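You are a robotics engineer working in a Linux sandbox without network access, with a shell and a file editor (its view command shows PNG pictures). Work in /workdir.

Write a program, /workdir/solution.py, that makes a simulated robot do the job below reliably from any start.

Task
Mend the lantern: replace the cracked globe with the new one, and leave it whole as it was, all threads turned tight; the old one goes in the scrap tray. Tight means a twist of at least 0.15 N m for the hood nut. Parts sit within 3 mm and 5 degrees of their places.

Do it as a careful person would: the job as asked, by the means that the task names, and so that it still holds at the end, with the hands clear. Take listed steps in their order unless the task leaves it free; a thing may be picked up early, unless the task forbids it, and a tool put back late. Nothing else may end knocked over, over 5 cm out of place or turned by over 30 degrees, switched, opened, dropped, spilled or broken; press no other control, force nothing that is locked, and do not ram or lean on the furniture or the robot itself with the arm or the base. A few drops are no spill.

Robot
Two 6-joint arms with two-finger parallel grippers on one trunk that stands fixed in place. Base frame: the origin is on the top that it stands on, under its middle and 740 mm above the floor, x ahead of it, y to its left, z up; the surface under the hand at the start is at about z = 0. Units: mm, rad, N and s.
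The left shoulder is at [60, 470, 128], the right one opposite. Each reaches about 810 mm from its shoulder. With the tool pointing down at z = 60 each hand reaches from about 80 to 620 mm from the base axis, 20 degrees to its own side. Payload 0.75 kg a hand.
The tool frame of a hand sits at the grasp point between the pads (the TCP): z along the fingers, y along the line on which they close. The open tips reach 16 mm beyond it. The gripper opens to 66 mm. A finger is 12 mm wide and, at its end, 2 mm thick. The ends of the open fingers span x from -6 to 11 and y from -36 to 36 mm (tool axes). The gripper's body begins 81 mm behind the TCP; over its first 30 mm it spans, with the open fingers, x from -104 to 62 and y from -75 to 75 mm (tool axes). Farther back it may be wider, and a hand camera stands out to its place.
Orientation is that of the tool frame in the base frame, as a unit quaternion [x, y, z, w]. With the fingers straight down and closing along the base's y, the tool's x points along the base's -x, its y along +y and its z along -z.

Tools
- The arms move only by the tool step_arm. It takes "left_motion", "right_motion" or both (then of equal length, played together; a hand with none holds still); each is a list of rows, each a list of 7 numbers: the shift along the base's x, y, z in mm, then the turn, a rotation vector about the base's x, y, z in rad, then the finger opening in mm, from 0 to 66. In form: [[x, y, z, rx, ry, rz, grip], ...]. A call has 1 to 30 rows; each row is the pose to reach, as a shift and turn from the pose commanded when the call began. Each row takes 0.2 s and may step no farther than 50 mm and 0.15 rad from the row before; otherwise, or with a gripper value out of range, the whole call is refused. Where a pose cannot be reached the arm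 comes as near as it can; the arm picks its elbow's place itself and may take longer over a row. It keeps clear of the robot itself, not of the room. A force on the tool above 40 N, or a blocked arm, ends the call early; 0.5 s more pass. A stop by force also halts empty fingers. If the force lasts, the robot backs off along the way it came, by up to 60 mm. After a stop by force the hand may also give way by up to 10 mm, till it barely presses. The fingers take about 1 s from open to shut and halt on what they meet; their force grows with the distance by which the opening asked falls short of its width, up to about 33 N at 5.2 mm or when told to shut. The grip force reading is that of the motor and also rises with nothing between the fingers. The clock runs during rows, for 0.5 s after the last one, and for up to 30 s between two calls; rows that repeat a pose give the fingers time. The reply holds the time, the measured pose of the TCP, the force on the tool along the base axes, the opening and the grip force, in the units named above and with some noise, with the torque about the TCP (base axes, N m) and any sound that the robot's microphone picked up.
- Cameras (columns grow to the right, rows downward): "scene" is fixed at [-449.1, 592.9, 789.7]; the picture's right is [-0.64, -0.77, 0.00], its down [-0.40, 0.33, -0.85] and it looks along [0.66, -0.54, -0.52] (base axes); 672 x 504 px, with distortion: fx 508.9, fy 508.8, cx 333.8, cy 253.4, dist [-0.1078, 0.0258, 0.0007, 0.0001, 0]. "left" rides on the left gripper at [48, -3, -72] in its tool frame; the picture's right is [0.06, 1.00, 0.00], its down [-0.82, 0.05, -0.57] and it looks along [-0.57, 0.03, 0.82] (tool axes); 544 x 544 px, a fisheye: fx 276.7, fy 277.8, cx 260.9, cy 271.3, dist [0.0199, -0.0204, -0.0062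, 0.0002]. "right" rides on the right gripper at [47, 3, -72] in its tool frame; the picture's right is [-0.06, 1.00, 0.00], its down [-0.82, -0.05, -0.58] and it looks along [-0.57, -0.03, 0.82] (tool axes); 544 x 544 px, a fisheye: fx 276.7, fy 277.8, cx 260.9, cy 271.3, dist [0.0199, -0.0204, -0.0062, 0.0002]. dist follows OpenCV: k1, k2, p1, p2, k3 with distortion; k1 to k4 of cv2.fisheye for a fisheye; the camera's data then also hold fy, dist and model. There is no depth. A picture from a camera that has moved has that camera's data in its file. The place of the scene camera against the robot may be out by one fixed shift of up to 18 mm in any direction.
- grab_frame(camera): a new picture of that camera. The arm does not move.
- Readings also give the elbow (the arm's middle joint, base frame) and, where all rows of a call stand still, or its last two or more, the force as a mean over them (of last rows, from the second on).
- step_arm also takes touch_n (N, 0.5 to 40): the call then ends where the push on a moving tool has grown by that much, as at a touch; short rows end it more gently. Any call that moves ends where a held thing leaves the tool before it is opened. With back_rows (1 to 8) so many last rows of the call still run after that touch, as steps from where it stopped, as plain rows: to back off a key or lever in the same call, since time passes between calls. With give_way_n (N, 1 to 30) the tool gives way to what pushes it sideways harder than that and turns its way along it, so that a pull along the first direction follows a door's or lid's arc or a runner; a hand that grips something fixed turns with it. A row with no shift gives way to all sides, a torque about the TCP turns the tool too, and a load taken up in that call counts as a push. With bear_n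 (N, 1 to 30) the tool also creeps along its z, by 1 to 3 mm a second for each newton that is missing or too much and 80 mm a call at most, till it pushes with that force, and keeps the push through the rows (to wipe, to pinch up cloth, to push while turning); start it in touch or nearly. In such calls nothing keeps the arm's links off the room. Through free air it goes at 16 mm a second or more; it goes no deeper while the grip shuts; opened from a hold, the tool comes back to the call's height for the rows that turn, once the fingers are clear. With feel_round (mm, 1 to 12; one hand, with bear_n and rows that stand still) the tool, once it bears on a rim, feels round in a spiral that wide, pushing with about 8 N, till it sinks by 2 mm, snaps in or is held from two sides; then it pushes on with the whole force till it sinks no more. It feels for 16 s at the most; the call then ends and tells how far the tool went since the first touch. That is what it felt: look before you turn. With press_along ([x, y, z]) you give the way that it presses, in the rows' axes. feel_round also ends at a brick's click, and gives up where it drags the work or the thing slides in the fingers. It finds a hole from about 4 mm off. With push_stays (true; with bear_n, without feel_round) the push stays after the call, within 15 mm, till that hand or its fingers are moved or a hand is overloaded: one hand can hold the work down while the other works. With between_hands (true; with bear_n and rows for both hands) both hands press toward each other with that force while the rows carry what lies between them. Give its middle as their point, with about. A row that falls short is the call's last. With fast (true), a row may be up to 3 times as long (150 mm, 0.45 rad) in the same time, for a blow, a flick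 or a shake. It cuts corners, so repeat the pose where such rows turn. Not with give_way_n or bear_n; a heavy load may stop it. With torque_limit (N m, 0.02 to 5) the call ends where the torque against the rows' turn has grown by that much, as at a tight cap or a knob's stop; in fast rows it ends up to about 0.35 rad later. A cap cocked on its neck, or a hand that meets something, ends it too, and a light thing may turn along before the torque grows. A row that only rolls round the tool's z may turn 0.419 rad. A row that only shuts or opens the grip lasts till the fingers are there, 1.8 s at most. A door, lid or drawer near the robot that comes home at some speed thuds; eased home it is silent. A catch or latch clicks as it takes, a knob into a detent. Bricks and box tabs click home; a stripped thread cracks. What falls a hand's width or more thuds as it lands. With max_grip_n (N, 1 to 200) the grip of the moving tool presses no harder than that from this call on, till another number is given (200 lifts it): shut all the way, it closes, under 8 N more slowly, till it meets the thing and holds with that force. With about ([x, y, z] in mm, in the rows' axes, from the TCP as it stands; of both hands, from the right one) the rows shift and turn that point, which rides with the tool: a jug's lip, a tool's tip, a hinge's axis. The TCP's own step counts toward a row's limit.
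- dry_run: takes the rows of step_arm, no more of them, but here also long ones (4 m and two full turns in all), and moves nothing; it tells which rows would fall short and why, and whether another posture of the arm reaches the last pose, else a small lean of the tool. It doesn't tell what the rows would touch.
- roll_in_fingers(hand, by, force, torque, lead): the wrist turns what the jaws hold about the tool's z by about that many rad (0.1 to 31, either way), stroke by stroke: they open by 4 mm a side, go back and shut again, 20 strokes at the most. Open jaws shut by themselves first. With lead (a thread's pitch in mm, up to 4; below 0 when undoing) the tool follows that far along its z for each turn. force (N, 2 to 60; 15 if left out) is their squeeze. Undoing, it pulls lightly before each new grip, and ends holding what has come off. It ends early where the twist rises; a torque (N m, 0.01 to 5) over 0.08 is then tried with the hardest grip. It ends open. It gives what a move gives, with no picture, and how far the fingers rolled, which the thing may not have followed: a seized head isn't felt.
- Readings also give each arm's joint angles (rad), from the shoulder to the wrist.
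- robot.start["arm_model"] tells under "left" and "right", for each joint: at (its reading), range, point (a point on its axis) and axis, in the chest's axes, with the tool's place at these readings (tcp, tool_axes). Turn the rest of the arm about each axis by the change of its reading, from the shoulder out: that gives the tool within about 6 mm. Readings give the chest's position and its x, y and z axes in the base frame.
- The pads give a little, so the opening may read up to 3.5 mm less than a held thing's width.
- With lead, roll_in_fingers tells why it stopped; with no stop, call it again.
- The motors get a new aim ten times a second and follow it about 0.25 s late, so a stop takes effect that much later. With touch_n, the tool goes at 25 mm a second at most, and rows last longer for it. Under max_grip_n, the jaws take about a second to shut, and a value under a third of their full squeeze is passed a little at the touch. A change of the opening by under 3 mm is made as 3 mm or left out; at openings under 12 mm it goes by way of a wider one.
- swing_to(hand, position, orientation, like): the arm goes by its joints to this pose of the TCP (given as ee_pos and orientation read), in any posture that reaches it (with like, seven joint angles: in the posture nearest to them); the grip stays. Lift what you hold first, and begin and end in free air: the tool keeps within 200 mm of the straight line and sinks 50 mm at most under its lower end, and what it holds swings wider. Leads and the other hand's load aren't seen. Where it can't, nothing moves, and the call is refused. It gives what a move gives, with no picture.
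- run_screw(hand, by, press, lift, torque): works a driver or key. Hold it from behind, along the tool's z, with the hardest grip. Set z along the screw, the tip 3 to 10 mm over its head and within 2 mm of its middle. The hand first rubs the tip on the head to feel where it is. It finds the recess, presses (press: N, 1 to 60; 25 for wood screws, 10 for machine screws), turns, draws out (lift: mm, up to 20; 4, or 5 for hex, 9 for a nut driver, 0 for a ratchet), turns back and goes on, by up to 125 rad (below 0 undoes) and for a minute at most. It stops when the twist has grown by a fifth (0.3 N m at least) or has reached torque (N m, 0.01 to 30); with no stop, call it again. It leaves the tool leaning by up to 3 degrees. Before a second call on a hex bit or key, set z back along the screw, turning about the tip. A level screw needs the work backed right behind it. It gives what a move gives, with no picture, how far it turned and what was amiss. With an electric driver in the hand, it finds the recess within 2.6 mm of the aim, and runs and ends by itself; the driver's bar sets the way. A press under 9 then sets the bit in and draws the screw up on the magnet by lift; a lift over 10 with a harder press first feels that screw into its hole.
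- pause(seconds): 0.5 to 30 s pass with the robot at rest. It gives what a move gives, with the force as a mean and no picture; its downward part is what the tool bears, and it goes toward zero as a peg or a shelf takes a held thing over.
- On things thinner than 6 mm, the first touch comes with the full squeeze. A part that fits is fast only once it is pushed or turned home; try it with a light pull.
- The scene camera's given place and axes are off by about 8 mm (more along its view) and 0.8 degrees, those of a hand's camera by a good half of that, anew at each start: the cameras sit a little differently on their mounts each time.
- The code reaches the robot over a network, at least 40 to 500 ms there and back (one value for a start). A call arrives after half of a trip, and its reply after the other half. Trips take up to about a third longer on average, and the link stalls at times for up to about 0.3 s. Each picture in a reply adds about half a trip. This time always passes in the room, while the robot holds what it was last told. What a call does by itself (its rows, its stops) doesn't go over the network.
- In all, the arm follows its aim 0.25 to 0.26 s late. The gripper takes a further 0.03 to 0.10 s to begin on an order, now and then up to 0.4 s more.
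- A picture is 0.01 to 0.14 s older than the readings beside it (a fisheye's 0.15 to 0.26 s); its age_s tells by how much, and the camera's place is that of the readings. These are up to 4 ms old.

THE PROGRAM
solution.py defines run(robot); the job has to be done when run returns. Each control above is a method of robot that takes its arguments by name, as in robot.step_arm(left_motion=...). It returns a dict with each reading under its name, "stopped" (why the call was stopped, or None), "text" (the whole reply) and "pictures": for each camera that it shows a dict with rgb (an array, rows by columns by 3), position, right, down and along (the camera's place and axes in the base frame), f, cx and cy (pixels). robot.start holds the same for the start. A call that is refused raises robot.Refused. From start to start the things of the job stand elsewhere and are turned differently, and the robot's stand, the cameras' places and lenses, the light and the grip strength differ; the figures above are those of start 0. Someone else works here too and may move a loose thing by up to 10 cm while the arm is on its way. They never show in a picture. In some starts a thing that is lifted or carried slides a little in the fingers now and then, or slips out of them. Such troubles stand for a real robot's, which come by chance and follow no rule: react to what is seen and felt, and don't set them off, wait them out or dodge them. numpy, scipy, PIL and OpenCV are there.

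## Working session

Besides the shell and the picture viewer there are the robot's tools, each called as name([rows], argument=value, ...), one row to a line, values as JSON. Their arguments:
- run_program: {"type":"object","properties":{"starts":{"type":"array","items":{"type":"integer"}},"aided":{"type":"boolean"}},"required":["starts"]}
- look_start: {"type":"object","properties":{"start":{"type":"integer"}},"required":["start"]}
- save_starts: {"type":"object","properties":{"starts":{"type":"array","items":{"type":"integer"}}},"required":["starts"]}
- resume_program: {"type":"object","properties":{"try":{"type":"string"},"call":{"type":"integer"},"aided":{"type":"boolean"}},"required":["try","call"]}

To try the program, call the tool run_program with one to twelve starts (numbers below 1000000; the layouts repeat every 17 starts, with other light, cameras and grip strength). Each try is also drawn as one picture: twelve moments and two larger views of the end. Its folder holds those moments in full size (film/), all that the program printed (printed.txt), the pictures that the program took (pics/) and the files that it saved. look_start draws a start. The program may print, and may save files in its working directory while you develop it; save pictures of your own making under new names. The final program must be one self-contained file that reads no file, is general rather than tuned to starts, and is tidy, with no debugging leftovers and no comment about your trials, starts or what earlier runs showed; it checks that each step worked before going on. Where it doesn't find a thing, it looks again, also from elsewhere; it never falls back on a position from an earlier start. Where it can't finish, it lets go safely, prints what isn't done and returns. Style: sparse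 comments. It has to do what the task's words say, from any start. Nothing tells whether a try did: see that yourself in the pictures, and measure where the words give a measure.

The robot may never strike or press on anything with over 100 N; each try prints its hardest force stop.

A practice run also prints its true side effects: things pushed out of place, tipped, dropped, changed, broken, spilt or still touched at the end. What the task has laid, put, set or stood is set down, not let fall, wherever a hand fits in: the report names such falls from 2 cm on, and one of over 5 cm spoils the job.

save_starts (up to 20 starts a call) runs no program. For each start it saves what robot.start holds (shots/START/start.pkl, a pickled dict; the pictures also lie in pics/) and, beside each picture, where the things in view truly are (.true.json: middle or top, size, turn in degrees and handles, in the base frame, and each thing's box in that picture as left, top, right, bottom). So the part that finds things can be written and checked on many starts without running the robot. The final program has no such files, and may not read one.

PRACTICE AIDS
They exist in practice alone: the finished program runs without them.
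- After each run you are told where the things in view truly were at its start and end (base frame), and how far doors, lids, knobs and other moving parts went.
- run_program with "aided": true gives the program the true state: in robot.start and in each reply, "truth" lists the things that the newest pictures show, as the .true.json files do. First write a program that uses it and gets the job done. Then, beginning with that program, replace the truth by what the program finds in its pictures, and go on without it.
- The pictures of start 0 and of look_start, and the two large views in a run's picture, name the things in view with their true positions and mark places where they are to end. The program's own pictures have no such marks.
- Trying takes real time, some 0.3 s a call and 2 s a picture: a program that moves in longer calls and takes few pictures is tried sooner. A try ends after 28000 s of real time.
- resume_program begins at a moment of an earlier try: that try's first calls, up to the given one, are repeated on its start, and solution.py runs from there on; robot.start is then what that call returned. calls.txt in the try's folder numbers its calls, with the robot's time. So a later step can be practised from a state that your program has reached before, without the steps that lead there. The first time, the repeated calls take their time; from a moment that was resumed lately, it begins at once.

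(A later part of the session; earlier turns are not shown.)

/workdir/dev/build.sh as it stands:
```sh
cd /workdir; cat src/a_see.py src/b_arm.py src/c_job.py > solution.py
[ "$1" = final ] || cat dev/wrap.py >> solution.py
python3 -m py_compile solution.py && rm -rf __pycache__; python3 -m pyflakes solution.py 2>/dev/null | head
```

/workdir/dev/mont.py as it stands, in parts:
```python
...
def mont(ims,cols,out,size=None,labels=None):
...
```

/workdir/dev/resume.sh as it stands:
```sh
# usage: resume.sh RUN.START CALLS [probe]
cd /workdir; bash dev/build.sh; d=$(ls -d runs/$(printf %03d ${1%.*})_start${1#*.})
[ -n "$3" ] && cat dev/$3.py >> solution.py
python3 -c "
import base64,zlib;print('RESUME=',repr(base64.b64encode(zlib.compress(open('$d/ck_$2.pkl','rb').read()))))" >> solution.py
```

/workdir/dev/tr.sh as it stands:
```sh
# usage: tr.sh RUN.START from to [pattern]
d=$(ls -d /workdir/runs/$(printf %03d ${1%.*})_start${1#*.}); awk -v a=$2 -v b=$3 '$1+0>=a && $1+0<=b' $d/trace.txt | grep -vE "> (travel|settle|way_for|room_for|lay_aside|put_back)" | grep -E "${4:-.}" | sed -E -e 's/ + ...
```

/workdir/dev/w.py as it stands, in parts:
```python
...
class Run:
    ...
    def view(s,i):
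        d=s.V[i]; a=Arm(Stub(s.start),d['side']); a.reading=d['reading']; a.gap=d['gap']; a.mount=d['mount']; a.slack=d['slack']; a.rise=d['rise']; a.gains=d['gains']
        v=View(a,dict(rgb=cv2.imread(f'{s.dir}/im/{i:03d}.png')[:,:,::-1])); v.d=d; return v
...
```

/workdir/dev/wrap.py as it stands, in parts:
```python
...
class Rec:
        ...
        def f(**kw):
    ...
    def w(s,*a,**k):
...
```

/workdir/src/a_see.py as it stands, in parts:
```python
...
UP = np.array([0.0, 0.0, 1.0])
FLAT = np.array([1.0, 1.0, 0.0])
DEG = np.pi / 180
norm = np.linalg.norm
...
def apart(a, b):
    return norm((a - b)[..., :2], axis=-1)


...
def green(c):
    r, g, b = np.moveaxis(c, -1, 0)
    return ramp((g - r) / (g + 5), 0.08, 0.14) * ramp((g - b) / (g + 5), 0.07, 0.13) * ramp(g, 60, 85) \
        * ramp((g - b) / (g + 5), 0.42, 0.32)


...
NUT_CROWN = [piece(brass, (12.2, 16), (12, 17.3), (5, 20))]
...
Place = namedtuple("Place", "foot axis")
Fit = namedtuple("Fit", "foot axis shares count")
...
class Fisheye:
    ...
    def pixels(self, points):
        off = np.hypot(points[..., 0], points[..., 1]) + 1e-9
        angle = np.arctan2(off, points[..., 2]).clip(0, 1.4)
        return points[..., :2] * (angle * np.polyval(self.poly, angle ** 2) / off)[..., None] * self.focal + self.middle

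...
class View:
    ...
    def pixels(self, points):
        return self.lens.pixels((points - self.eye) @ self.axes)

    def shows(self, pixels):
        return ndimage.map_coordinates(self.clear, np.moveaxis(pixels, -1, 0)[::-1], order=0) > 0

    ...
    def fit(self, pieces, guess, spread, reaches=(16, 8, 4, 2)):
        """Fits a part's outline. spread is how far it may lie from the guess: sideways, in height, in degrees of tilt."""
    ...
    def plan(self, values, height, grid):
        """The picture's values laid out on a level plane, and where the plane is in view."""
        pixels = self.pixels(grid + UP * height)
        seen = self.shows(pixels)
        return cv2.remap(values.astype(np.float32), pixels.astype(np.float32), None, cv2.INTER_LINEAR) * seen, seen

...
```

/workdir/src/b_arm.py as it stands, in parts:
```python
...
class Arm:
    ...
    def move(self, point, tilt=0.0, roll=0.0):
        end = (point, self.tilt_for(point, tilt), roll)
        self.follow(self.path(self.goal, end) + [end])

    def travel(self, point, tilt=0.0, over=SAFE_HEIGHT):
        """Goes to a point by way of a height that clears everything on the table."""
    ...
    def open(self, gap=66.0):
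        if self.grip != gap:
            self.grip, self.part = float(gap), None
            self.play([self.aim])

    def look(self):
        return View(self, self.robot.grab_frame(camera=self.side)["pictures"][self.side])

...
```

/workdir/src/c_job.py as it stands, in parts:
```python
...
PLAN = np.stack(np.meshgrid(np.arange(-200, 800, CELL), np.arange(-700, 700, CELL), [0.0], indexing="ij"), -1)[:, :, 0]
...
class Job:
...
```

run_program(starts=[51,52,53,54,56,57,58,60,61,62,65,66], aided=true)

```text
start 51: the program ran to its end; ended at 266 s after 174 calls; force stops 0; side effects: none; picture: runs/029_start51/film.png
truly, at the start (base frame, mm): canister lantern middle [178.0, -130.0, 118.0], turned -40.0 degrees; new globe middle [166.0, -319.0, 35.0], turned 104.0 degrees; lantern hood middle [169.0, -141.0, 206.0], turned -40.0 degrees; hood nut middle [169.0, -141.0, 232.0], turned -40.0 degrees; cracked globe middle [169.0, -141.0, 159.0], turned -40.0 degrees; scrap tray top [235.0, 155.0, 4.0], turned -110.0 degrees; leaflet middle [445.0, -377.0, 133.0], turned -79.0 degrees
truly, at the end (base frame, mm): canister lantern middle [180.0, -101.0, 118.0], turned -18.0 degrees; new globe middle [166.0, -319.0, 35.0], turned 104.0 degrees; lantern hood middle [176.0, -115.0, 206.0], turned -17.0 degrees; hood nut middle [176.0, -114.0, 238.0], turned 6.0 degrees; cracked globe middle [176.0, -115.0, 159.0], turned -18.0 degrees; scrap tray top [235.0, 155.0, 4.0], turned -110.0 degrees; leaflet middle [445.0, -377.0, 133.0], turned -79.0 degrees
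[['nut', 0.07364545919730071, 0]]
Setback: the nut slipped out of the right hand.
{'name': 'hood nut', 'centre': [176.0, -114.0, 238.0], 'size': [25.0, 24.0, 20.0], 'yaw': 6.0, 'tilt': 0, 'foot_top_z': [228.0, 248.0]}
FAILED KeyError('end')
sim 265 real 350 calls 174 views 33

start 52: the program ran to its end; ended at 329 s after 175 calls; force stops 0; side effects: none; picture: runs/029_start52/film.png
truly, at the start (base frame, mm): canister lantern middle [266.0, -38.0, 118.0], turned -66.0 degrees; new globe middle [60.0, -262.0, 35.0], turned -72.0 degrees; lantern hood middle [253.0, -44.0, 206.0], turned -66.0 degrees; hood nut middle [253.0, -44.0, 232.0], turned -66.0 degrees; cracked globe middle [253.0, -44.0, 159.0], turned -66.0 degrees; scrap tray top [206.0, 161.0, 4.0], turned -93.0 degrees; leaflet middle [419.0, -385.0, 133.0], turned -82.0 degrees
truly, at the end (base frame, mm): canister lantern middle [265.0, -39.0, 118.0], turned -61.0 degrees; new globe middle [60.0, -262.0, 35.0], turned -72.0 degrees; lantern hood middle [252.0, -46.0, 206.0], turned -61.0 degrees; hood nut middle [208.0, -138.0, 10.0], turned -35.0 degrees; cracked globe middle [252.0, -46.0, 159.0], turned -61.0 degrees; scrap tray top [206.0, 161.0, 4.0], turned -93.0 degrees; leaflet middle [419.0, -385.0, 133.0], turned -82.0 degrees
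[['nut', 0.446528353502712, 0]]
Setback: the nut slipped out of the right hand.
{'name': 'hood nut', 'centre': [208.0, -138.0, 10.0], 'size': [25.0, 24.0, 20.0], 'yaw': -35.0, 'tilt': 180, 'foot_top_z': [0.0, 20.0]}
FAILED KeyError('end')
sim 329 real 428 calls 175 views 34

start 53: the program ran to its end; ended at 308 s after 176 calls; force stops 0; side effects: none; picture: runs/029_start53/film.png
truly, at the start (base frame, mm): canister lantern middle [280.0, -172.0, 118.0], turned -122.0 degrees; new globe middle [351.0, -337.0, 35.0], turned -78.0 degrees; lantern hood middle [268.0, -164.0, 206.0], turned -122.0 degrees; hood nut middle [268.0, -164.0, 232.0], turned -122.0 degrees; cracked globe middle [268.0, -164.0, 159.0], turned -122.0 degrees; scrap tray top [279.0, 31.0, 4.0], turned -112.0 degrees; leaflet middle [539.0, -449.0, 133.0], turned -83.0 degrees
truly, at the end (base frame, mm): canister lantern middle [280.0, -168.0, 118.0], turned -101.0 degrees; new globe middle [351.0, -337.0, 35.0], turned -78.0 degrees; lantern hood middle [266.0, -165.0, 206.0], turned -102.0 degrees; hood nut middle [135.0, -183.0, 10.0], turned -60.0 degrees; cracked globe middle [266.0, -165.0, 159.0], turned -101.0 degrees; scrap tray top [279.0, 31.0, 4.0], turned -112.0 degrees; leaflet middle [539.0, -449.0, 133.0], turned -83.0 degrees
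[['nut', 0.40366920821221497, 0]]
Setback: the nut slipped out of the right hand.
{'name': 'hood nut', 'centre': [135.0, -183.0, 10.0], 'size': [25.0, 24.0, 20.0], 'yaw': -60.0, 'tilt': 0, 'foot_top_z': [0.0, 20.0]}
FAILED KeyError('end')
sim 308 real 393 calls 176 views 35

start 54: the program ran to its end; ended at 312 s after 185 calls; force stops 0; side effects: none; picture: runs/029_start54/film.png
truly, at the start (base frame, mm): canister lantern middle [298.0, -46.0, 118.0], turned -130.0 degrees; new globe middle [354.0, -288.0, 35.0], turned -108.0 degrees; lantern hood middle [288.0, -37.0, 206.0], turned -130.0 degrees; hood nut middle [288.0, -37.0, 232.0], turned -130.0 degrees; cracked globe middle [288.0, -37.0, 159.0], turned -130.0 degrees; scrap tray top [229.0, 198.0, 4.0], turned -95.0 degrees
truly, at the end (base frame, mm): canister lantern middle [281.0, -76.0, 118.0], turned -102.0 degrees; new globe middle [354.0, -288.0, 35.0], turned -108.0 degrees; lantern hood middle [268.0, -73.0, 206.0], turned -102.0 degrees; hood nut middle [176.0, -112.0, 10.0], turned -107.0 degrees; cracked globe middle [268.0, -73.0, 159.0], turned -102.0 degrees; scrap tray top [229.0, 198.0, 4.0], turned -95.0 degrees; leaflet middle [579.0, -417.0, 133.0], turned -74.0 degrees; scrap tray middle [229.0, 198.0, 14.0], turned -95.0 degrees
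[['nut', 0.34508399055140215, 0]]
Setback: the nut slipped out of the right hand.
{'name': 'hood nut', 'centre': [176.0, -112.0, 10.0], 'size': [25.0, 24.0, 20.0], 'yaw': -107.0, 'tilt': 0, 'foot_top_z': [0.0, 20.0]}
FAILED KeyError('end')
sim 312 real 412 calls 185 views 37

start 56: the program ran to its end; ended at 318 s after 170 calls; force stops 0; side effects: none; picture: runs/029_start56/film.png
truly, at the start (base frame, mm): canister lantern middle [256.0, -134.0, 118.0], turned -68.0 degrees; new globe middle [82.0, -221.0, 35.0], turned -15.0 degrees; lantern hood middle [243.0, -139.0, 206.0], turned -68.0 degrees; hood nut middle [243.0, -139.0, 232.0], turned -68.0 degrees; cracked globe middle [243.0, -139.0, 159.0], turned -68.0 degrees; scrap tray top [287.0, 79.0, 4.0], turned -122.0 degrees; leaflet middle [463.0, -509.0, 133.0], turned -93.0 degrees
truly, at the end (base frame, mm): canister lantern middle [256.0, -131.0, 118.0], turned -64.0 degrees; new globe middle [82.0, -221.0, 35.0], turned -15.0 degrees; lantern hood middle [244.0, -137.0, 206.0], turned -64.0 degrees; hood nut middle [244.0, -137.0, 238.0], turned 1.0 degrees; cracked globe middle [243.0, -137.0, 159.0], turned -64.0 degrees; scrap tray top [287.0, 79.0, 4.0], turned -122.0 degrees; leaflet middle [463.0, -509.0, 133.0], turned -93.0 degrees
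[['nut', 0.1141104323650516, 0]]
Setback: the nut slipped out of the right hand.
{'name': 'hood nut', 'centre': [244.0, -137.0, 238.0], 'size': [25.0, 24.0, 20.0], 'yaw': 1.0, 'tilt': 0, 'foot_top_z': [228.0, 248.0]}
FAILED KeyError('end')
sim 317 real 410 calls 170 views 33

start 57: the program ran to its end; ended at 292 s after 172 calls; force stops 0; side effects: none; picture: runs/029_start57/film.png
truly, at the start (base frame, mm): canister lantern middle [252.0, -222.0, 118.0], turned -108.0 degrees; new globe middle [469.0, -336.0, 35.0], turned 136.0 degrees; lantern hood middle [238.0, -218.0, 206.0], turned -108.0 degrees; hood nut middle [238.0, -218.0, 232.0], turned -108.0 degrees; cracked globe middle [238.0, -218.0, 159.0], turned -108.0 degrees; scrap tray top [216.0, 54.0, 4.0], turned -13.0 degrees
truly, at the end (base frame, mm): 
[['nut', 0.12170208433937853, 0]]
Setback: the nut slipped out of the right hand.
{'name': 'hood nut', 'centre': [239.0, -218.0, 260.0], 'size': [25.0, 24.0, 20.0], 'yaw': -79.0, 'tilt': 0, 'foot_top_z': [250.0, 270.0]}
FAILED KeyError('end')
sim 291 real 387 calls 172 views 35

start 58: the program ran to its end; ended at 289 s after 172 calls; force stops 0; side effects: none; picture: runs/029_start58/film.png
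truly, at the start (base frame, mm): canister lantern middle [163.0, -158.0, 118.0], turned -119.0 degrees; new globe middle [203.0, -362.0, 35.0], turned 167.0 degrees; lantern hood middle [151.0, -151.0, 206.0], turned -119.0 degrees; hood nut middle [151.0, -151.0, 232.0], turned -119.0 degrees; cracked globe middle [151.0, -151.0, 159.0], turned -119.0 degrees; scrap tray top [167.0, 92.0, 4.0], turned -56.0 degrees; leaflet middle [419.0, -326.0, 133.0], turned -81.0 degrees
truly, at the end (base frame, mm): canister lantern middle [165.0, -156.0, 118.0], turned -118.0 degrees; new globe middle [203.0, -362.0, 35.0], turned 167.0 degrees; lantern hood middle [152.0, -150.0, 206.0], turned -118.0 degrees; hood nut middle [-36.0, -314.0, 12.0], turned -29.0 degrees; cracked globe middle [152.0, -151.0, 159.0], turned -118.0 degrees; scrap tray top [167.0, 92.0, 4.0], turned -56.0 degrees; leaflet middle [419.0, -326.0, 133.0], turned -81.0 degrees
[['nut', 0.28211495208532006, 0]]
Setback: the nut slipped out of the right hand.
{'name': 'hood nut', 'centre': [-36.0, -314.0, 12.0], 'size': [25.0, 24.0, 20.0], 'yaw': -29.0, 'tilt': 90, 'foot_top_z': [-4.0, 28.0]}
FAILED KeyError('end')
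sim 289 real 366 calls 172 views 34

start 60: the program ran to its end; ended at 286 s after 170 calls; force stops 0; side effects: none; picture: runs/029_start60/film.png
truly, at the start (base frame, mm): canister lantern middle [167.0, -98.0, 118.0], turned -115.0 degrees; new globe middle [314.0, -153.0, 35.0], turned 97.0 degrees; lantern hood middle [154.0, -92.0, 206.0], turned -115.0 degrees; hood nut middle [154.0, -92.0, 232.0], turned -115.0 degrees; cracked globe middle [154.0, -92.0, 159.0], turned -115.0 degrees; scrap tray top [282.0, 87.0, 4.0], turned -90.0 degrees; leaflet middle [519.0, -393.0, 133.0], turned -88.0 degrees
truly, at the end (base frame, mm): canister lantern middle [171.0, -96.0, 118.0], turned -111.0 degrees; new globe middle [314.0, -153.0, 35.0], turned 97.0 degrees; lantern hood middle [157.0, -91.0, 206.0], turned -111.0 degrees; hood nut middle [176.0, -448.0, 12.0], turned -142.0 degrees; cracked globe middle [157.0, -91.0, 159.0], turned -111.0 degrees; scrap tray top [282.0, 87.0, 4.0], turned -90.0 degrees
[['nut', 0.4281387124841234, 0]]
Setback: the nut slipped out of the right hand.
{'name': 'hood nut', 'centre': [176.0, -448.0, 12.0], 'size': [25.0, 24.0, 20.0], 'yaw': -142.0, 'tilt': 90, 'foot_top_z': [0.0, 24.0]}
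FAILED KeyError('end')
sim 286 real 375 calls 170 views 34

start 61: the program ran to its end; ended at 309 s after 175 calls; force stops 0; side effects: none; picture: runs/029_start61/film.png
truly, at the start (base frame, mm): canister lantern middle [225.0, -18.0, 118.0], turned -40.0 degrees; new globe middle [101.0, -208.0, 35.0], turned 32.0 degrees; lantern hood middle [216.0, -29.0, 206.0], turned -40.0 degrees; hood nut middle [216.0, -29.0, 232.0], turned -40.0 degrees; cracked globe middle [216.0, -29.0, 159.0], turned -40.0 degrees; scrap tray top [296.0, 207.0, 4.0], turned -70.0 degrees; leaflet middle [449.0, -378.0, 133.0], turned -89.0 degrees; scrap tray middle [296.0, 207.0, 14.0], turned -70.0 degrees
truly, at the end (base frame, mm): canister lantern middle [224.0, -21.0, 118.0], turned -35.0 degrees; new globe middle [101.0, -208.0, 35.0], turned 32.0 degrees; lantern hood middle [216.0, -33.0, 206.0], turned -35.0 degrees; hood nut middle [227.0, -175.0, 10.0], turned -1.0 degrees; cracked globe middle [215.0, -33.0, 159.0], turned -35.0 degrees; scrap tray top [296.0, 207.0, 4.0], turned -70.0 degrees; leaflet middle [449.0, -378.0, 133.0], turned -89.0 degrees; scrap tray middle [296.0, 207.0, 14.0], turned -70.0 degrees
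[['nut', 0.3663965046590808, 0]]
Setback: the nut slipped out of the right hand.
{'name': 'hood nut', 'centre': [227.0, -175.0, 10.0], 'size': [25.0, 24.0, 20.0], 'yaw': -1.0, 'tilt': 0, 'foot_top_z': [0.0, 20.0]}
FAILED KeyError('end')
sim 309 real 396 calls 175 views 34

start 62: the program ran to its end; ended at 265 s after 168 calls; force stops 0; side effects: none; picture: runs/029_start62/film.png
truly, at the start (base frame, mm): canister lantern middle [227.0, -193.0, 118.0], turned -13.0 degrees; new globe middle [393.0, -391.0, 35.0], turned 31.0 degrees; lantern hood middle [224.0, -206.0, 206.0], turned -13.0 degrees; hood nut middle [224.0, -206.0, 232.0], turned -13.0 degrees; cracked globe middle [224.0, -206.0, 159.0], turned -13.0 degrees; scrap tray top [158.0, 69.0, 4.0], turned -14.0 degrees; leaflet middle [519.0, -138.0, 133.0], turned -49.0 degrees
truly, at the end (base frame, mm): canister lantern middle [229.0, -192.0, 118.0], turned -12.0 degrees; new globe middle [393.0, -391.0, 35.0], turned 31.0 degrees; lantern hood middle [226.0, -207.0, 206.0], turned -12.0 degrees; hood nut middle [-96.0, -116.0, 12.0], turned 39.0 degrees; cracked globe middle [226.0, -207.0, 159.0], turned -12.0 degrees; scrap tray top [158.0, 69.0, 4.0], turned -14.0 degrees; scrap tray middle [158.0, 69.0, 14.0], turned -14.0 degrees
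[['nut', 0.4703299263054846, 0]]
Setback: the nut slipped out of the right hand.
{'name': 'hood nut', 'centre': [-96.0, -116.0, 12.0], 'size': [25.0, 24.0, 20.0], 'yaw': 39.0, 'tilt': 90, 'foot_top_z': [-5.0, 29.0]}
FAILED KeyError('end')
sim 265 real 343 calls 168 views 33

start 65: the program ran to its end; ended at 301 s after 191 calls; force stops 0; side effects: hood nut on the floor; picture: runs/029_start65/film.png
truly, at the start (base frame, mm): canister lantern middle [229.0, -32.0, 118.0], turned -163.0 degrees; new globe middle [35.0, -173.0, 35.0], turned -24.0 degrees; lantern hood middle [225.0, -18.0, 206.0], turned -163.0 degrees; hood nut middle [225.0, -18.0, 232.0], turned -163.0 degrees; cracked globe middle [225.0, -18.0, 159.0], turned -163.0 degrees; scrap tray top [263.0, 187.0, 4.0], turned -53.0 degrees; leaflet middle [410.0, -389.0, 133.0], turned -91.0 degrees; scrap tray middle [263.0, 187.0, 14.0], turned -53.0 degrees
truly, at the end (base frame, mm): canister lantern middle [220.0, -59.0, 118.0], turned -161.0 degrees; new globe middle [35.0, -173.0, 35.0], turned -24.0 degrees; lantern hood middle [215.0, -46.0, 206.0], turned -163.0 degrees; cracked globe middle [216.0, -45.0, 159.0], turned -161.0 degrees; scrap tray top [263.0, 187.0, 4.0], turned -53.0 degrees; scrap tray middle [263.0, 187.0, 14.0], turned -53.0 degrees
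[['nut', 0.14953037717186785, 0]]
Setback: the nut slipped out of the right hand.
{'name': 'hood nut', 'centre': [16.0, -3024.0, -728.0], 'size': [25.0, 24.0, 20.0], 'yaw': -88.0, 'tilt': 156, 'foot_top_z': [-742.0, -713.0]}
FAILED KeyError('end')
sim 301 real 394 calls 191 views 38

start 66: the program ran to its end; ended at 296 s after 172 calls; force stops 0; side effects: none; picture: runs/029_start66/film.png
truly, at the start (base frame, mm): canister lantern middle [281.0, -140.0, 118.0], turned -87.0 degrees; new globe middle [203.0, -285.0, 35.0], turned -75.0 degrees; lantern hood middle [267.0, -140.0, 206.0], turned -87.0 degrees; hood nut middle [267.0, -140.0, 232.0], turned -87.0 degrees; cracked globe middle [267.0, -140.0, 159.0], turned -87.0 degrees; scrap tray top [277.0, 100.0, 4.0], turned -69.0 degrees; leaflet middle [451.0, -486.0, 133.0], turned -85.0 degrees
truly, at the end (base frame, mm): canister lantern middle [276.0, -137.0, 118.0], turned -76.0 degrees; new globe middle [203.0, -285.0, 35.0], turned -75.0 degrees; lantern hood middle [262.0, -141.0, 206.0], turned -76.0 degrees; hood nut middle [117.0, -147.0, 10.0], turned -27.0 degrees; cracked globe middle [261.0, -141.0, 159.0], turned -76.0 degrees; scrap tray top [277.0, 100.0, 4.0], turned -69.0 degrees; leaflet middle [451.0, -486.0, 133.0], turned -85.0 degrees
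[['nut', 0.44021091077700525, 0]]
Setback: the nut slipped out of the right hand.
{'name': 'hood nut', 'centre': [117.0, -147.0, 10.0], 'size': [25.0, 24.0, 20.0], 'yaw': -27.0, 'tilt': 0, 'foot_top_z': [0.0, 20.0]}
FAILED KeyError('end')
sim 296 real 389 calls 172 views 35
```

```bash
cd /workdir && grep -hE "!!" runs/029_start57/trace.txt | cut -c1-150; W=150 bash dev/tr.sh 29.51 30 200 "bearing|shut|TROUBLE" | cut -c1-125 | head -40; python3 dev/w.py 4,400 29.57:21,22,23,24,25,26,27,28,29,30,31,32
```

```text
 235.3    !! dropped at [163.2, -199.0, 275.1]
 235.3    !! TROUBLE the nut slipped out of the right hand
 42.3 take_bearing r slack [0.6 -0.4 1.2] rise -4.3 lantern [165.3 -137.8] true [169.0, -141.0, 159.0] tilt 0
 53.5 take_bearing r slack [0.5 -0.4 1.4] rise -3.7 lantern [165.7 -138.] true [169.0, -141.0, 159.0] tilt 0
 55.1 take_bearing r slack [0.6 -0.5 1.3] rise -3.7 lantern [165.7 -137.7] true [169.0, -141.0, 159.0] tilt 0
 57.2 shut r [165.3 -137.8 243.] t0 r0.40 off [-1.5 0.4 0.7] rot [0.1 -0. 0.1] trim [-1.2 -2.2 -1.1] gap 24.1 Tz 0.04
 67.5 take_bearing r slack [0.7 -0.7 1.4] rise -3.8 lantern [165.4 -137.9] true [168.0, -142.0, 159.0] tilt 0
 72.8 shut r [165.4 -137.9 243.] t0 r2.75 off [1.6 1. 0.] rot [0. -0.6 -0.2] trim [3.3 0.3 -2.6] gap 23.8 Tz 0.03
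 85.6 take_bearing r slack [0.8 -0.7 1.4] rise -3.7 lantern [166.5 -124.6] true [170.0, -129.0, 159.0] tilt 0
 90.1 shut r [166.5 -124.6 243.] t0 r2.75 off [0.5 1. -0.1] rot [-0.1 -0.4 -0.2] trim [2.4 0.6 -2.] gap 23.8 Tz -0.01
 102.5 take_bearing r slack [0.8 -0.7 1.3] rise -3.7 lantern [167.9 -117.3] true [171.0, -122.0, 159.0] tilt 0
 106.1 shut r [167.9 -117.3 243.] t0 r2.75 off [0.6 1. 0.1] rot [0. -0.7 -0.1] trim [1.8 0. -2.7] gap 23.2 Tz 0.04
 118.1 take_bearing r slack [0.8 -0.8 1.4] rise -3.7 lantern [169. -114.9] true [172.0, -119.0, 159.0] tilt 0
 121.7 shut r [169. -114.9 243.] t0 r2.75 off [0.5 0.3 -0.8] rot [-0.1 -0.5 -0.4] trim [2.2 0.3 -3.] gap 23.8 Tz 0.0
 133.7 take_bearing r slack [0.9 -0.8 1.7] rise -3.7 lantern [169.6 -114.] true [172.0, -118.0, 159.0] tilt 0
 136.1 shut r [169. -114.9 243.] t0 r2.75 off [1.4 0.2 0.4] rot [-0.2 -0.6 -0.5] trim [2.2 0.3 -3.] gap 24.1 Tz 0.03
 148.0 take_bearing r slack [0.9 -0.8 1.8] rise -3.7 lantern [170.1 -113.6] true [173.0, -118.0, 159.0] tilt 0
 152.5 shut r [170.1 -113.6 243.] t0 r2.75 off [0.6 1. -0.5] rot [0.2 -0.5 0.1] trim [2.5 -1.5 -2.7] gap 23.8 Tz 0.11
 164.5 take_bearing r slack [1. -0.8 1.5] rise -3.7 lantern [171.9 -112.1] true [176.0, -114.0, 159.0] tilt 0
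 167.1 shut r [170.1 -113.6 243.] t0 r2.75 off [1.6 -2.2 0.1] rot [0.1 -0.7 0.3] trim [2.5 -1.5 -2.7] gap 23.5 Tz 0.1
 179.6 take_bearing r slack [1.1 -0.8 1.4] rise -3.8 lantern [172.2 -111.6] true [176.0, -114.0, 159.0] tilt 0
 183.1 shut r [172.2 -111.6 243.] t0 r2.75 off [0.6 -0. -0.3] rot [-0.1 -0.5 -0.] trim [2. -0.6 -2.5] gap 23.5 Tz 0.0
```

View /workdir/view/a.png

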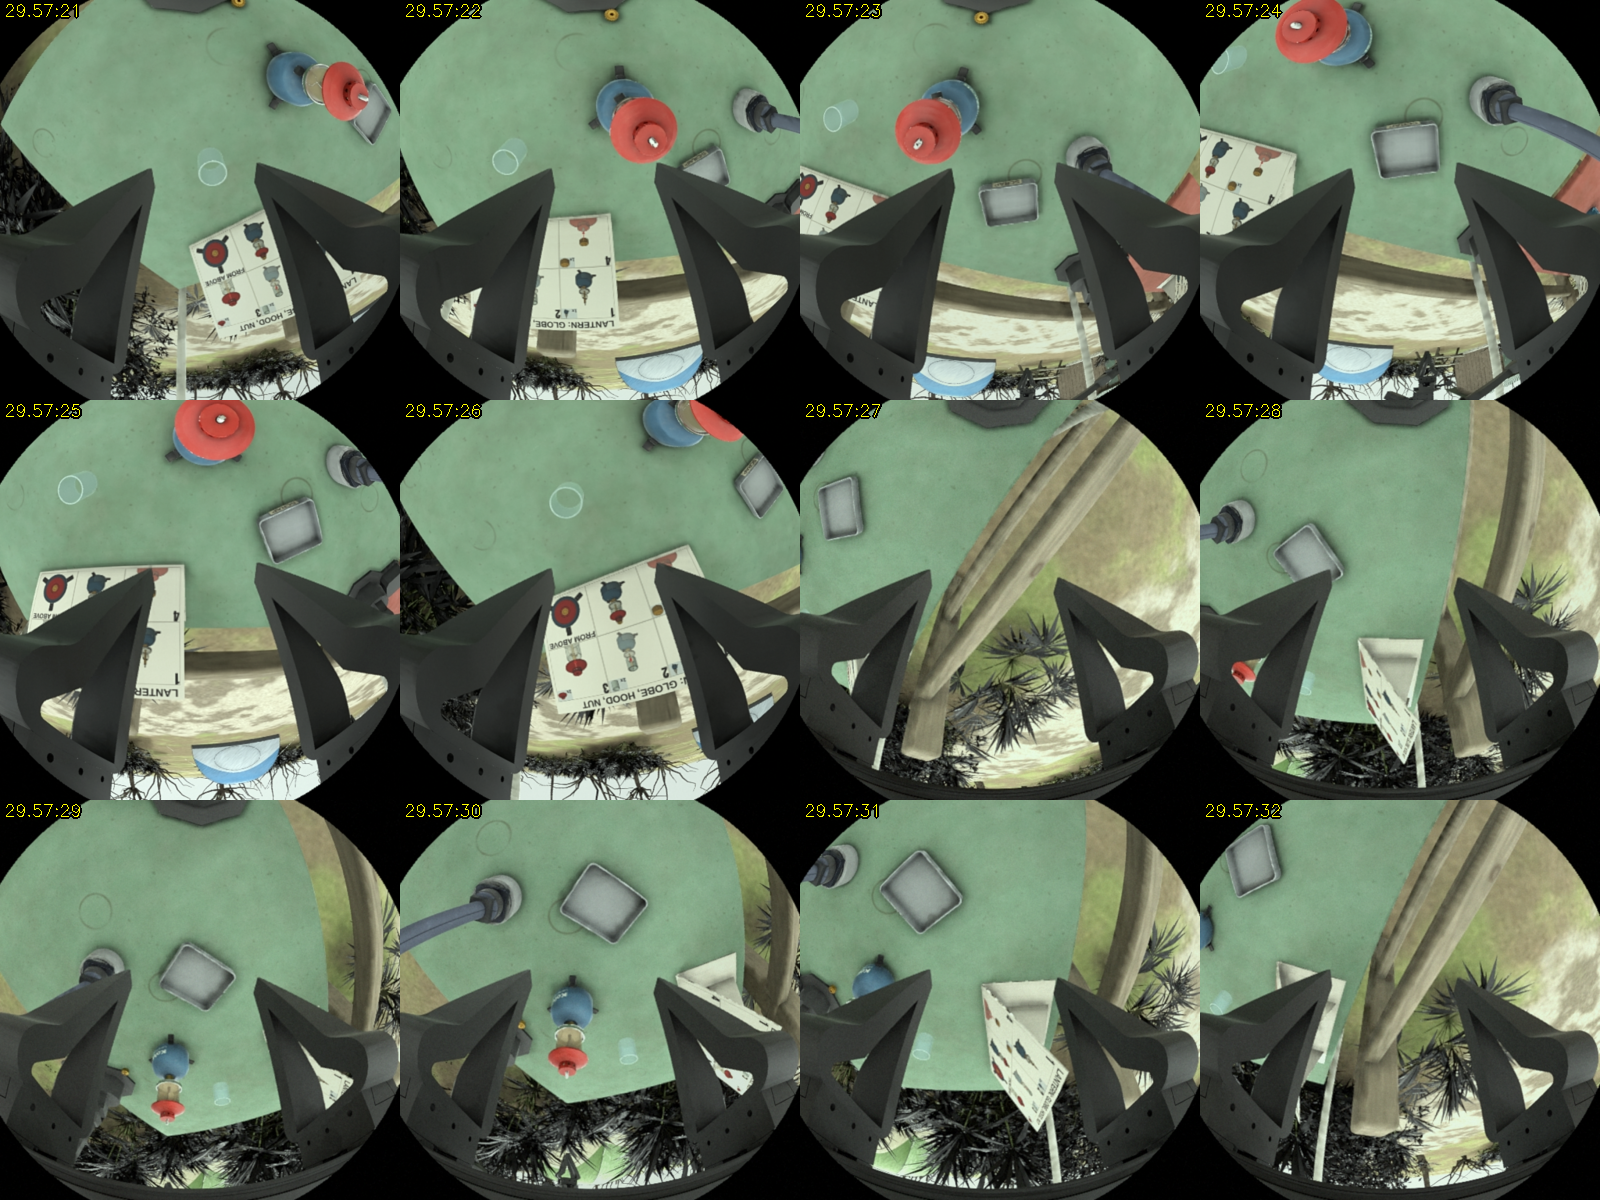

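```bash
cd /workdir && cat > dev/e3.py <<'E'
import sys; sys.argv=['x']
exec(open('/workdir/dev/w.py').read())
ims=[];lab=[]
T={52:(208,-138),58:(-36,-314),60:(176,-448),62:(-96,-116),53:(135,-183)}
for s,p in T.items():
    R=Run(f'29.{s}'); got=[]
    for i in range(R.n-14,R.n):
        v=R.view(i); px=v.pixels(np.array([*p,12.]))
        if v.shows(px[None])[0]: got.append((norm(v.eye-[*p,12]),i,v,px))
    for d,i,v,px in sorted(got,key=lambda g:g[0])[:4]:
        im=cv2.getRectSubPix(v.image.clip(0,255).astype(np.uint8),(64,64),tuple(px))[:,:,::-1]; ims.append(cv2.resize(im,None,fx=4,fy=4,interpolation=cv2.INTER_CUBIC)); lab.append(f'{s}:{i} d{d:.0f}')
    if s==58:
        free=np.zeros(PLAN.shape[:2],bool)
        for i in range(R.n):
            v=R.view(i); free|=(v.plan(green(v.image),0,PLAN)[0]>0.5)&(apart(PLAN,v.eye)<450)
        fm=cv2.cvtColor(free[::-1,::-1].astype(np.uint8)*255,cv2.COLOR_GRAY2BGR); print(PLAN[free].min(0),PLAN[free].max(0))
m=R.start['arm_model']['right']; print(m['range'],m['at'])
mont(ims+[cv2.resize(fm,(256,183))],6,'/workdir/view/a.png',size=(256,256),labels=lab+['free'])
E
python3 dev/e3.py
```

```text
[-200. -700.    0.] [648. 508.   0.]
[[-3.05433, 3.05433], [-1.81514, 1.22173], [0.0, 0.0], [0.03491, 3.10669], [-3.05433, 3.05433], [-1.8326, 2.19911], [-3.05433, 3.05433]] [0.35203, -0.27437, 0.0, 1.38003, -0.00157, 2.05425, 0.34907]
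```

View /workdir/view/a.png

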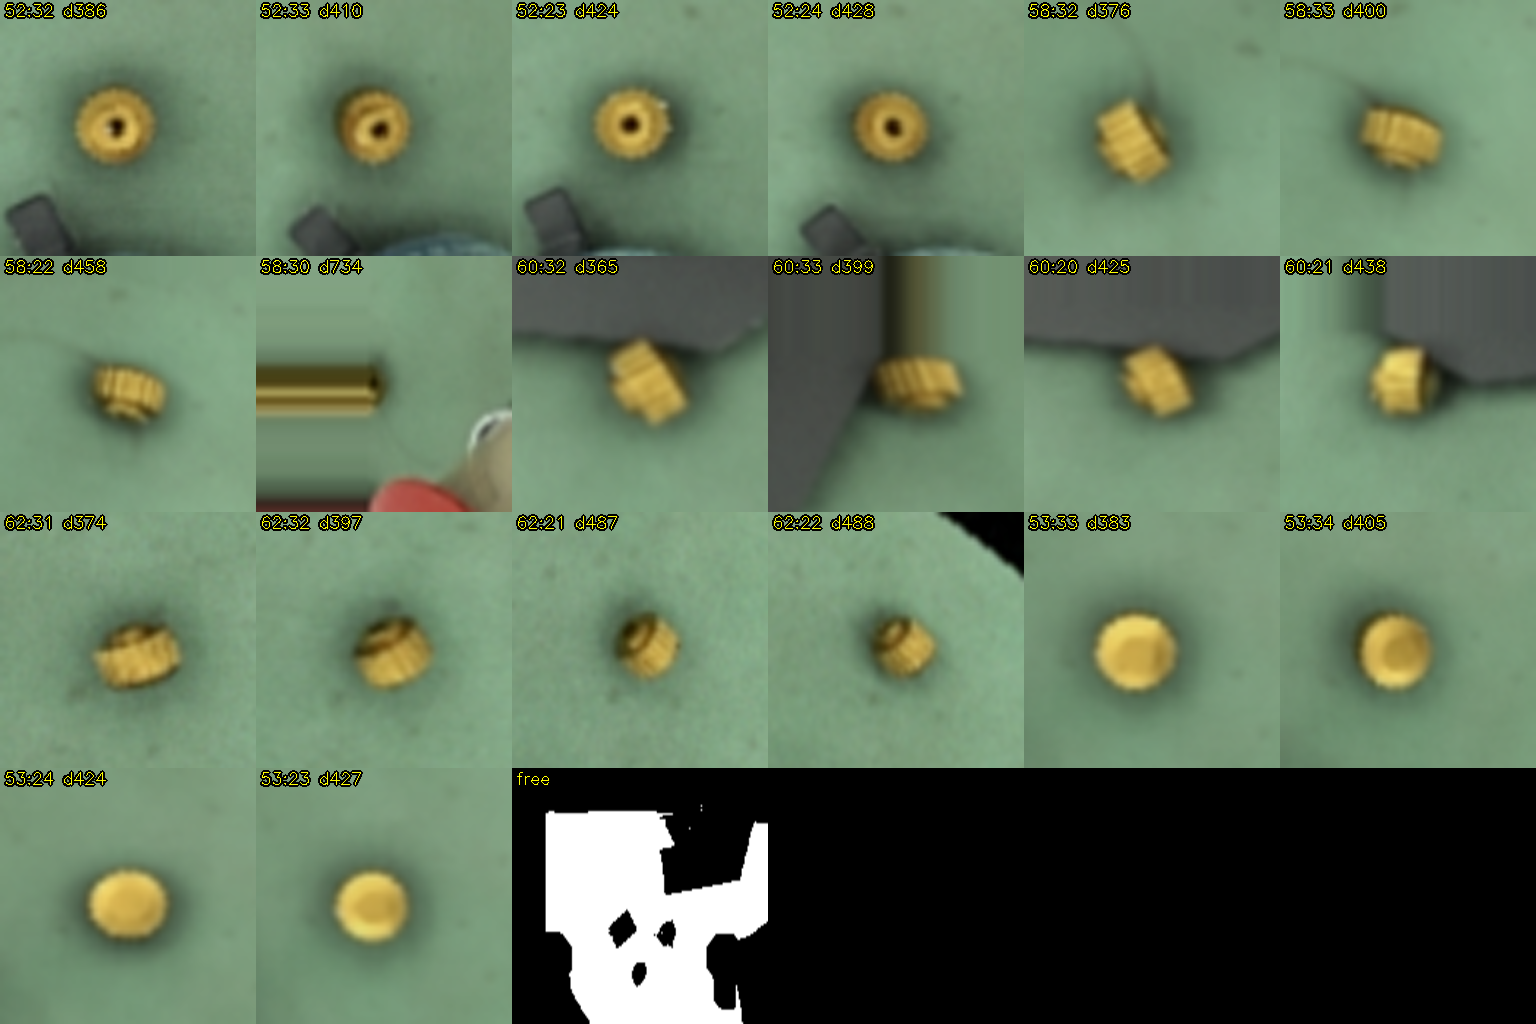

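```bash
cd /workdir && cat > dev/e4.py <<'E'
import sys; sys.argv=['x']
exec(open('/workdir/dev/w.py').read())
for s in (46,41,40,42,47,49,45,50):
    R=Run(f'26.{s}'); last=None
    for i,d in enumerate(R.V):
        F=[f for f in d['fits'] if f[0]=='NUT']
        if d['held'] and d['held'][0]=='nut' and F and i>40:
            v=R.view(i); f=Fit(*max(F,key=lambda f:f[3][3])[3]); g=Place(*F[0][1])
            c=v.fit(NUT_CROWN,g,(3,3,1),(10,6,4,2))
            print(s,i,f'z{g.foot[2]:.0f}','body',((f.foot-v.tcp)@v.tool).round(1),((f.axis@v.tool)[:2]/DEG).round(),f.shares,'crown',((c.foot-v.tcp)@v.tool).round(1),c.shares)
E
python3 dev/e4.py | cut -c1-140 | head -48
cat > dev/p33.py <<'E'
def _m(self):
    t=dict(centre=[-36.0, -314.0, 12.0],yaw=-29); p=np.array(t['centre'])*FLAT; a=self.arms[0]; a.open(46)
    a.travel(p+100*UP); a.look()
    for r in (-2.5,-1.2,0,0.7,1.9,2.9):
        for z in (95,50):
            a.move(p+z*UP,0,r); a.look()
    a.move(p+100*UP)
Job.mend=_m
E
ls runs/029_start58/*.pkl | tr '\n' ' '
```

```text
46 76 z32 body [ 2.5  0.  18. ] [-15.   0.] [0.98] crown [ 6.7  0.2 14.1] [0.3]
46 78 z249 body [ 2.3 -0.1 18.4] [-15.   0.] [0.75] crown [12.4  0.4  7.9] [0.27]
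46 79 z246 body [ 2.5 -0.1 19.4] [-15.   0.] [0.72] crown [ 2.4 -0.1 19.4] [0.28]
46 81 z234 body [ 2.1 -0.  19.7] [-15.  -0.] [0.62] crown [ 2.1 -0.2 19.8] [0.26]
46 83 z250 body [ 2.5 -0.  19.3] [-15.   0.] [0.72] crown [ 9.4  0.2 12.1] [0.27]
46 84 z245 body [ 2.6 -0.1 19.1] [-14.   1.] [0.75] crown [ 2.2 -0.1 19.7] [0.28]
46 86 z247 body [ 2.8 -0.2 18.9] [-14.   2.] [0.75] crown [10.4  0.1 10.9] [0.22]
46 88 z227 body [ 2.7 -0.1 18.9] [-14.   0.] [0.53] crown [ 2.4 -0.3 19.3] [0.29]
41 65 z36 body [-1.2 -0.1 19.1] [-0.  0.] [0.88] crown [-0.2  0.  17.8] [0.82]
41 67 z250 body [-1.3  0.4 19.1] [ 0. -2.] [0.58] crown [-0.6 -0.1 18.3] [0.7]
41 68 z248 body [-1.2  0.3 19.1] [ 0. -2.] [0.58] crown [-0.8  0.4 18.5] [0.65]
41 70 z228 body [-0.8  0.2 18.4] [ 1. -1.] [0.54] crown [-2.5  0.  20.8] [0.91]
40 56 z34 body [ 0.1 -0.3 18.9] [-0.  1.] [0.98] crown [ 0.3 -0.1 18.3] [0.92]
40 58 z249 body [-0.7 -0.1 20. ] [-1. -0.] [0.6] crown [ 0.7 -0.2 18.1] [0.7]
40 59 z247 body [-0.9 -0.1 20.4] [-2. -0.] [0.58] crown [ 0.6  0.  18.2] [0.74]
40 61 z247 body [-0.8 -0.1 20.5] [-2. -0.] [0.58] crown [ 1.3 -0.  17.4] [0.75]
40 63 z227 body [-0.   0.  19.3] [-3. -1.] [0.52] crown [ 0.5  0.  18.5] [0.82]
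42 66 z31 body [-0.4 -0.1 20.2] [-0.  2.] [0.91] crown [ 0.4  0.3 19. ] [0.77]
42 68 z251 body [-0.6 -0.1 20.6] [-1.  2.] [0.55] crown [ 5.5  0.8 12.8] [0.6]
42 69 z246 body [-0.6 -0.3 20.5] [-0.  2.] [0.61] crown [ 1.1  0.1 18.5] [0.63]
42 71 z227 body [ 0.2 -0.  19.9] [-0.  2.] [0.49] crown [ 0.2  0.2 19.8] [0.73]
47 59 z36 body [ 2.2 -0.1 19.4] [-10.   0.] [0.88] crown [ 2.8  0.  18.6] [0.67]
47 61 z249 body [ 5.5  0.3 15.5] [-17.   5.] [0.57] crown [ 1.4  0.1 20.5] [0.53]
47 62 z246 body [ 2.8 -0.3 18.5] [-9.  3.] [0.69] crown [ 6.3 -0.1 14.5] [0.66]
47 64 z246 body [ 5.8  0.8 15. ] [-21.   5.] [0.52] crown [ 0.6 -0.3 21.5] [0.61]
47 66 z240 body [ 3.4 -0.1 18.5] [-17.   2.] [0.68] crown [13.6  0.4  7.2] [0.23]
47 68 z250 body [ 3.3  0.  18.6] [-15.   0.] [0.66] crown [ 2.9 -0.1 19.2] [0.53]
47 69 z247 body [ 2.3  0.2 19.1] [-14.  -0.] [0.57] crown [ 1.1 -0.1 20.7] [0.53]
47 71 z248 body [ 2.   0.  19.3] [-12.   0.] [0.64] crown [ 1.3 -0.1 20.3] [0.58]
47 73 z227 body [ 3.1  0.  18.2] [-13.   1.] [0.53] crown [ 3.3  0.1 17.9] [0.55]
49 60 z37 body [-1.3  0.2 18.7] [ 1. -0.] [0.98] crown [-0.6  0.1 17.7] [0.9]
49 62 z250 body [-1.4  0.2 19. ] [ 0. -1.] [0.64] crown [-0.4  0.2 17.5] [0.9]
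49 63 z248 body [-1.3  0.2 18.8] [ 0. -0.] [0.56] crown [-0.2  0.2 17.3] [0.86]
49 65 z244 body [-1.7  0.2 19.7] [-1. -1.] [0.56] crown [-0.4  0.2 17.5] [0.88]
49 67 z228 body [-1.6  0.2 19.4] [-2. -0.] [0.56] crown [-1.   0.2 18.5] [0.88]
45 62 z38 body [-1.3  0.  18.9] [-1.  0.] [0.96] crown [-0.4  0.2 17.5] [0.91]
45 64 z249 body [-0.4  0.5 17.8] [-1. -2.] [0.59] crown [-0.2 -0.  17.5] [0.51]
45 65 z248 body [-1.2  0.5 19. ] [-2. -2.] [0.57] crown [ 0.3  0.6 17. ] [0.35]
45 67 z246 body [-1.3  0.3 19.3] [-3. -2.] [0.57] crown [ 0.3  0.3 16.9] [0.69]
45 69 z227 body [-0.8  0.5 18.9] [-3. -2.] [0.5] crown [-0.3  0.4 18.1] [0.79]
50 61 z34 body [ 3.4 -0.2 19.7] [-11.   1.] [0.84] crown [ 4.  -0.  18.8] [0.61]
50 63 z250 body [ 3.3 -0.1 19.9] [-11.   1.] [0.56] crown [ 3.4 -0.2 19.8] [0.55]
50 64 z247 body [ 3.5 -0.1 19.6] [-11.   0.] [0.55] crown [ 3.4 -0.1 19.7] [0.55]
50 66 z247 body [ 3.5 -0.1 19.6] [-11.   0.] [0.55] crown [ 3.5 -0.1 19.6] [0.55]
50 68 z227 body [ 3.5  0.  19.6] [-11.  -0.] [0.52] crown [ 3.9 -0.  19. ] [0.6]
runs/029_start58/ck_123.pkl runs/029_start58/ck_14.pkl runs/029_start58/ck_141.pkl runs/029_start58/log.pkl 
```

```bash
cd /workdir && bash dev/resume.sh 29.58 141 p33
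```

```text
(no output)
```

resume_program(try="029_start58", call=142, aided=true)

```text
start 58: the program ran to its end; ended at 299 s after 30 calls; force stops 0; side effects: none; picture: runs/030_start58/film.png
truly, at the start (base frame, mm): canister lantern middle [163.0, -158.0, 118.0], turned -119.0 degrees; new globe middle [203.0, -362.0, 35.0], turned 167.0 degrees; lantern hood middle [151.0, -151.0, 206.0], turned -119.0 degrees; hood nut middle [151.0, -151.0, 232.0], turned -119.0 degrees; cracked globe middle [151.0, -151.0, 159.0], turned -119.0 degrees; scrap tray top [167.0, 92.0, 4.0], turned -56.0 degrees; leaflet middle [419.0, -326.0, 133.0], turned -81.0 degrees
truly, at the end (base frame, mm): canister lantern middle [165.0, -156.0, 118.0], turned -118.0 degrees; new globe middle [203.0, -362.0, 35.0], turned 167.0 degrees; lantern hood middle [152.0, -150.0, 206.0], turned -118.0 degrees; hood nut middle [-36.0, -314.0, 12.0], turned -29.0 degrees; cracked globe middle [152.0, -151.0, 159.0], turned -118.0 degrees; scrap tray top [167.0, 92.0, 4.0], turned -56.0 degrees; leaflet middle [419.0, -326.0, 133.0], turned -81.0 degrees
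Not done: the cracked globe is not in the scrap tray; the new globe is not on the lantern; the nut is not on the lantern; the nut is not tightened.
sim 299 real 62 calls 171 views 13
```

```bash
cd /workdir && sed -n '138,146p' runs/029_start58/calls.txt | cut -c1-120; grep -E "CK 141|> retrieve" runs/029_start58/trace.txt; python3 - <<'E'
import sys; sys.argv=['x']
exec(open('/workdir/dev/w.py').read())
R=Run('30.58'); ims=[]; lab=[]
for i in range(R.n):
    v=R.view(i); p=np.array([-36,-314,12.]); px=v.pixels(p)
    im=cv2.getRectSubPix(v.image.clip(0,255).astype(np.uint8),(110,110),tuple(px))[:,:,::-1]; ims.append(im); lab.append(f'{i} z{v.tcp[2]:.0f}')
print(R.V[-1]['truth']['hood nut'])
mont([cv2.resize(i,None,fx=3,fy=3,interpolation=cv2.INTER_CUBIC) for i in ims],5,'/workdir/view/a.png',size=(300,300),labels=lab)
E
```

```text
138 229.8 s step_arm
139 231.7 s step_arm
140 237.7 s step_arm
141 239.0 s step_arm
142 242.6 s pause
143 244.3 s step_arm
144 244.4 s grab_frame
145 247.1 s step_arm
146 247.3 s grab_frame
 239.0 next_step CK 141 _r (nut)
 239.0 > retrieve nut 
([-36.0, -314.0, 12.0], 90, -29.0)
```

View /workdir/view/a.png

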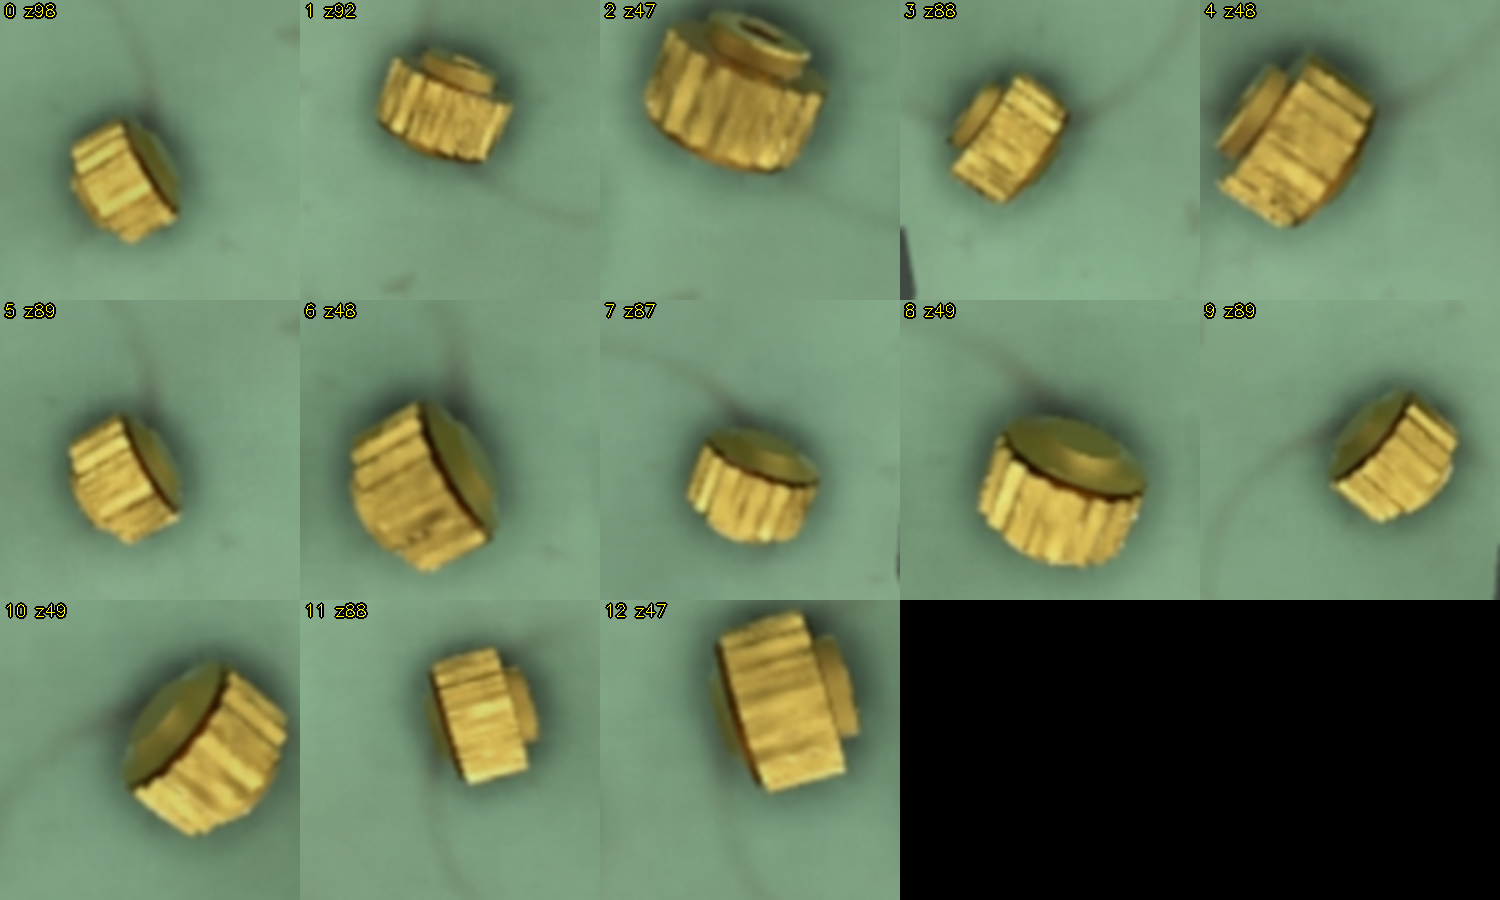

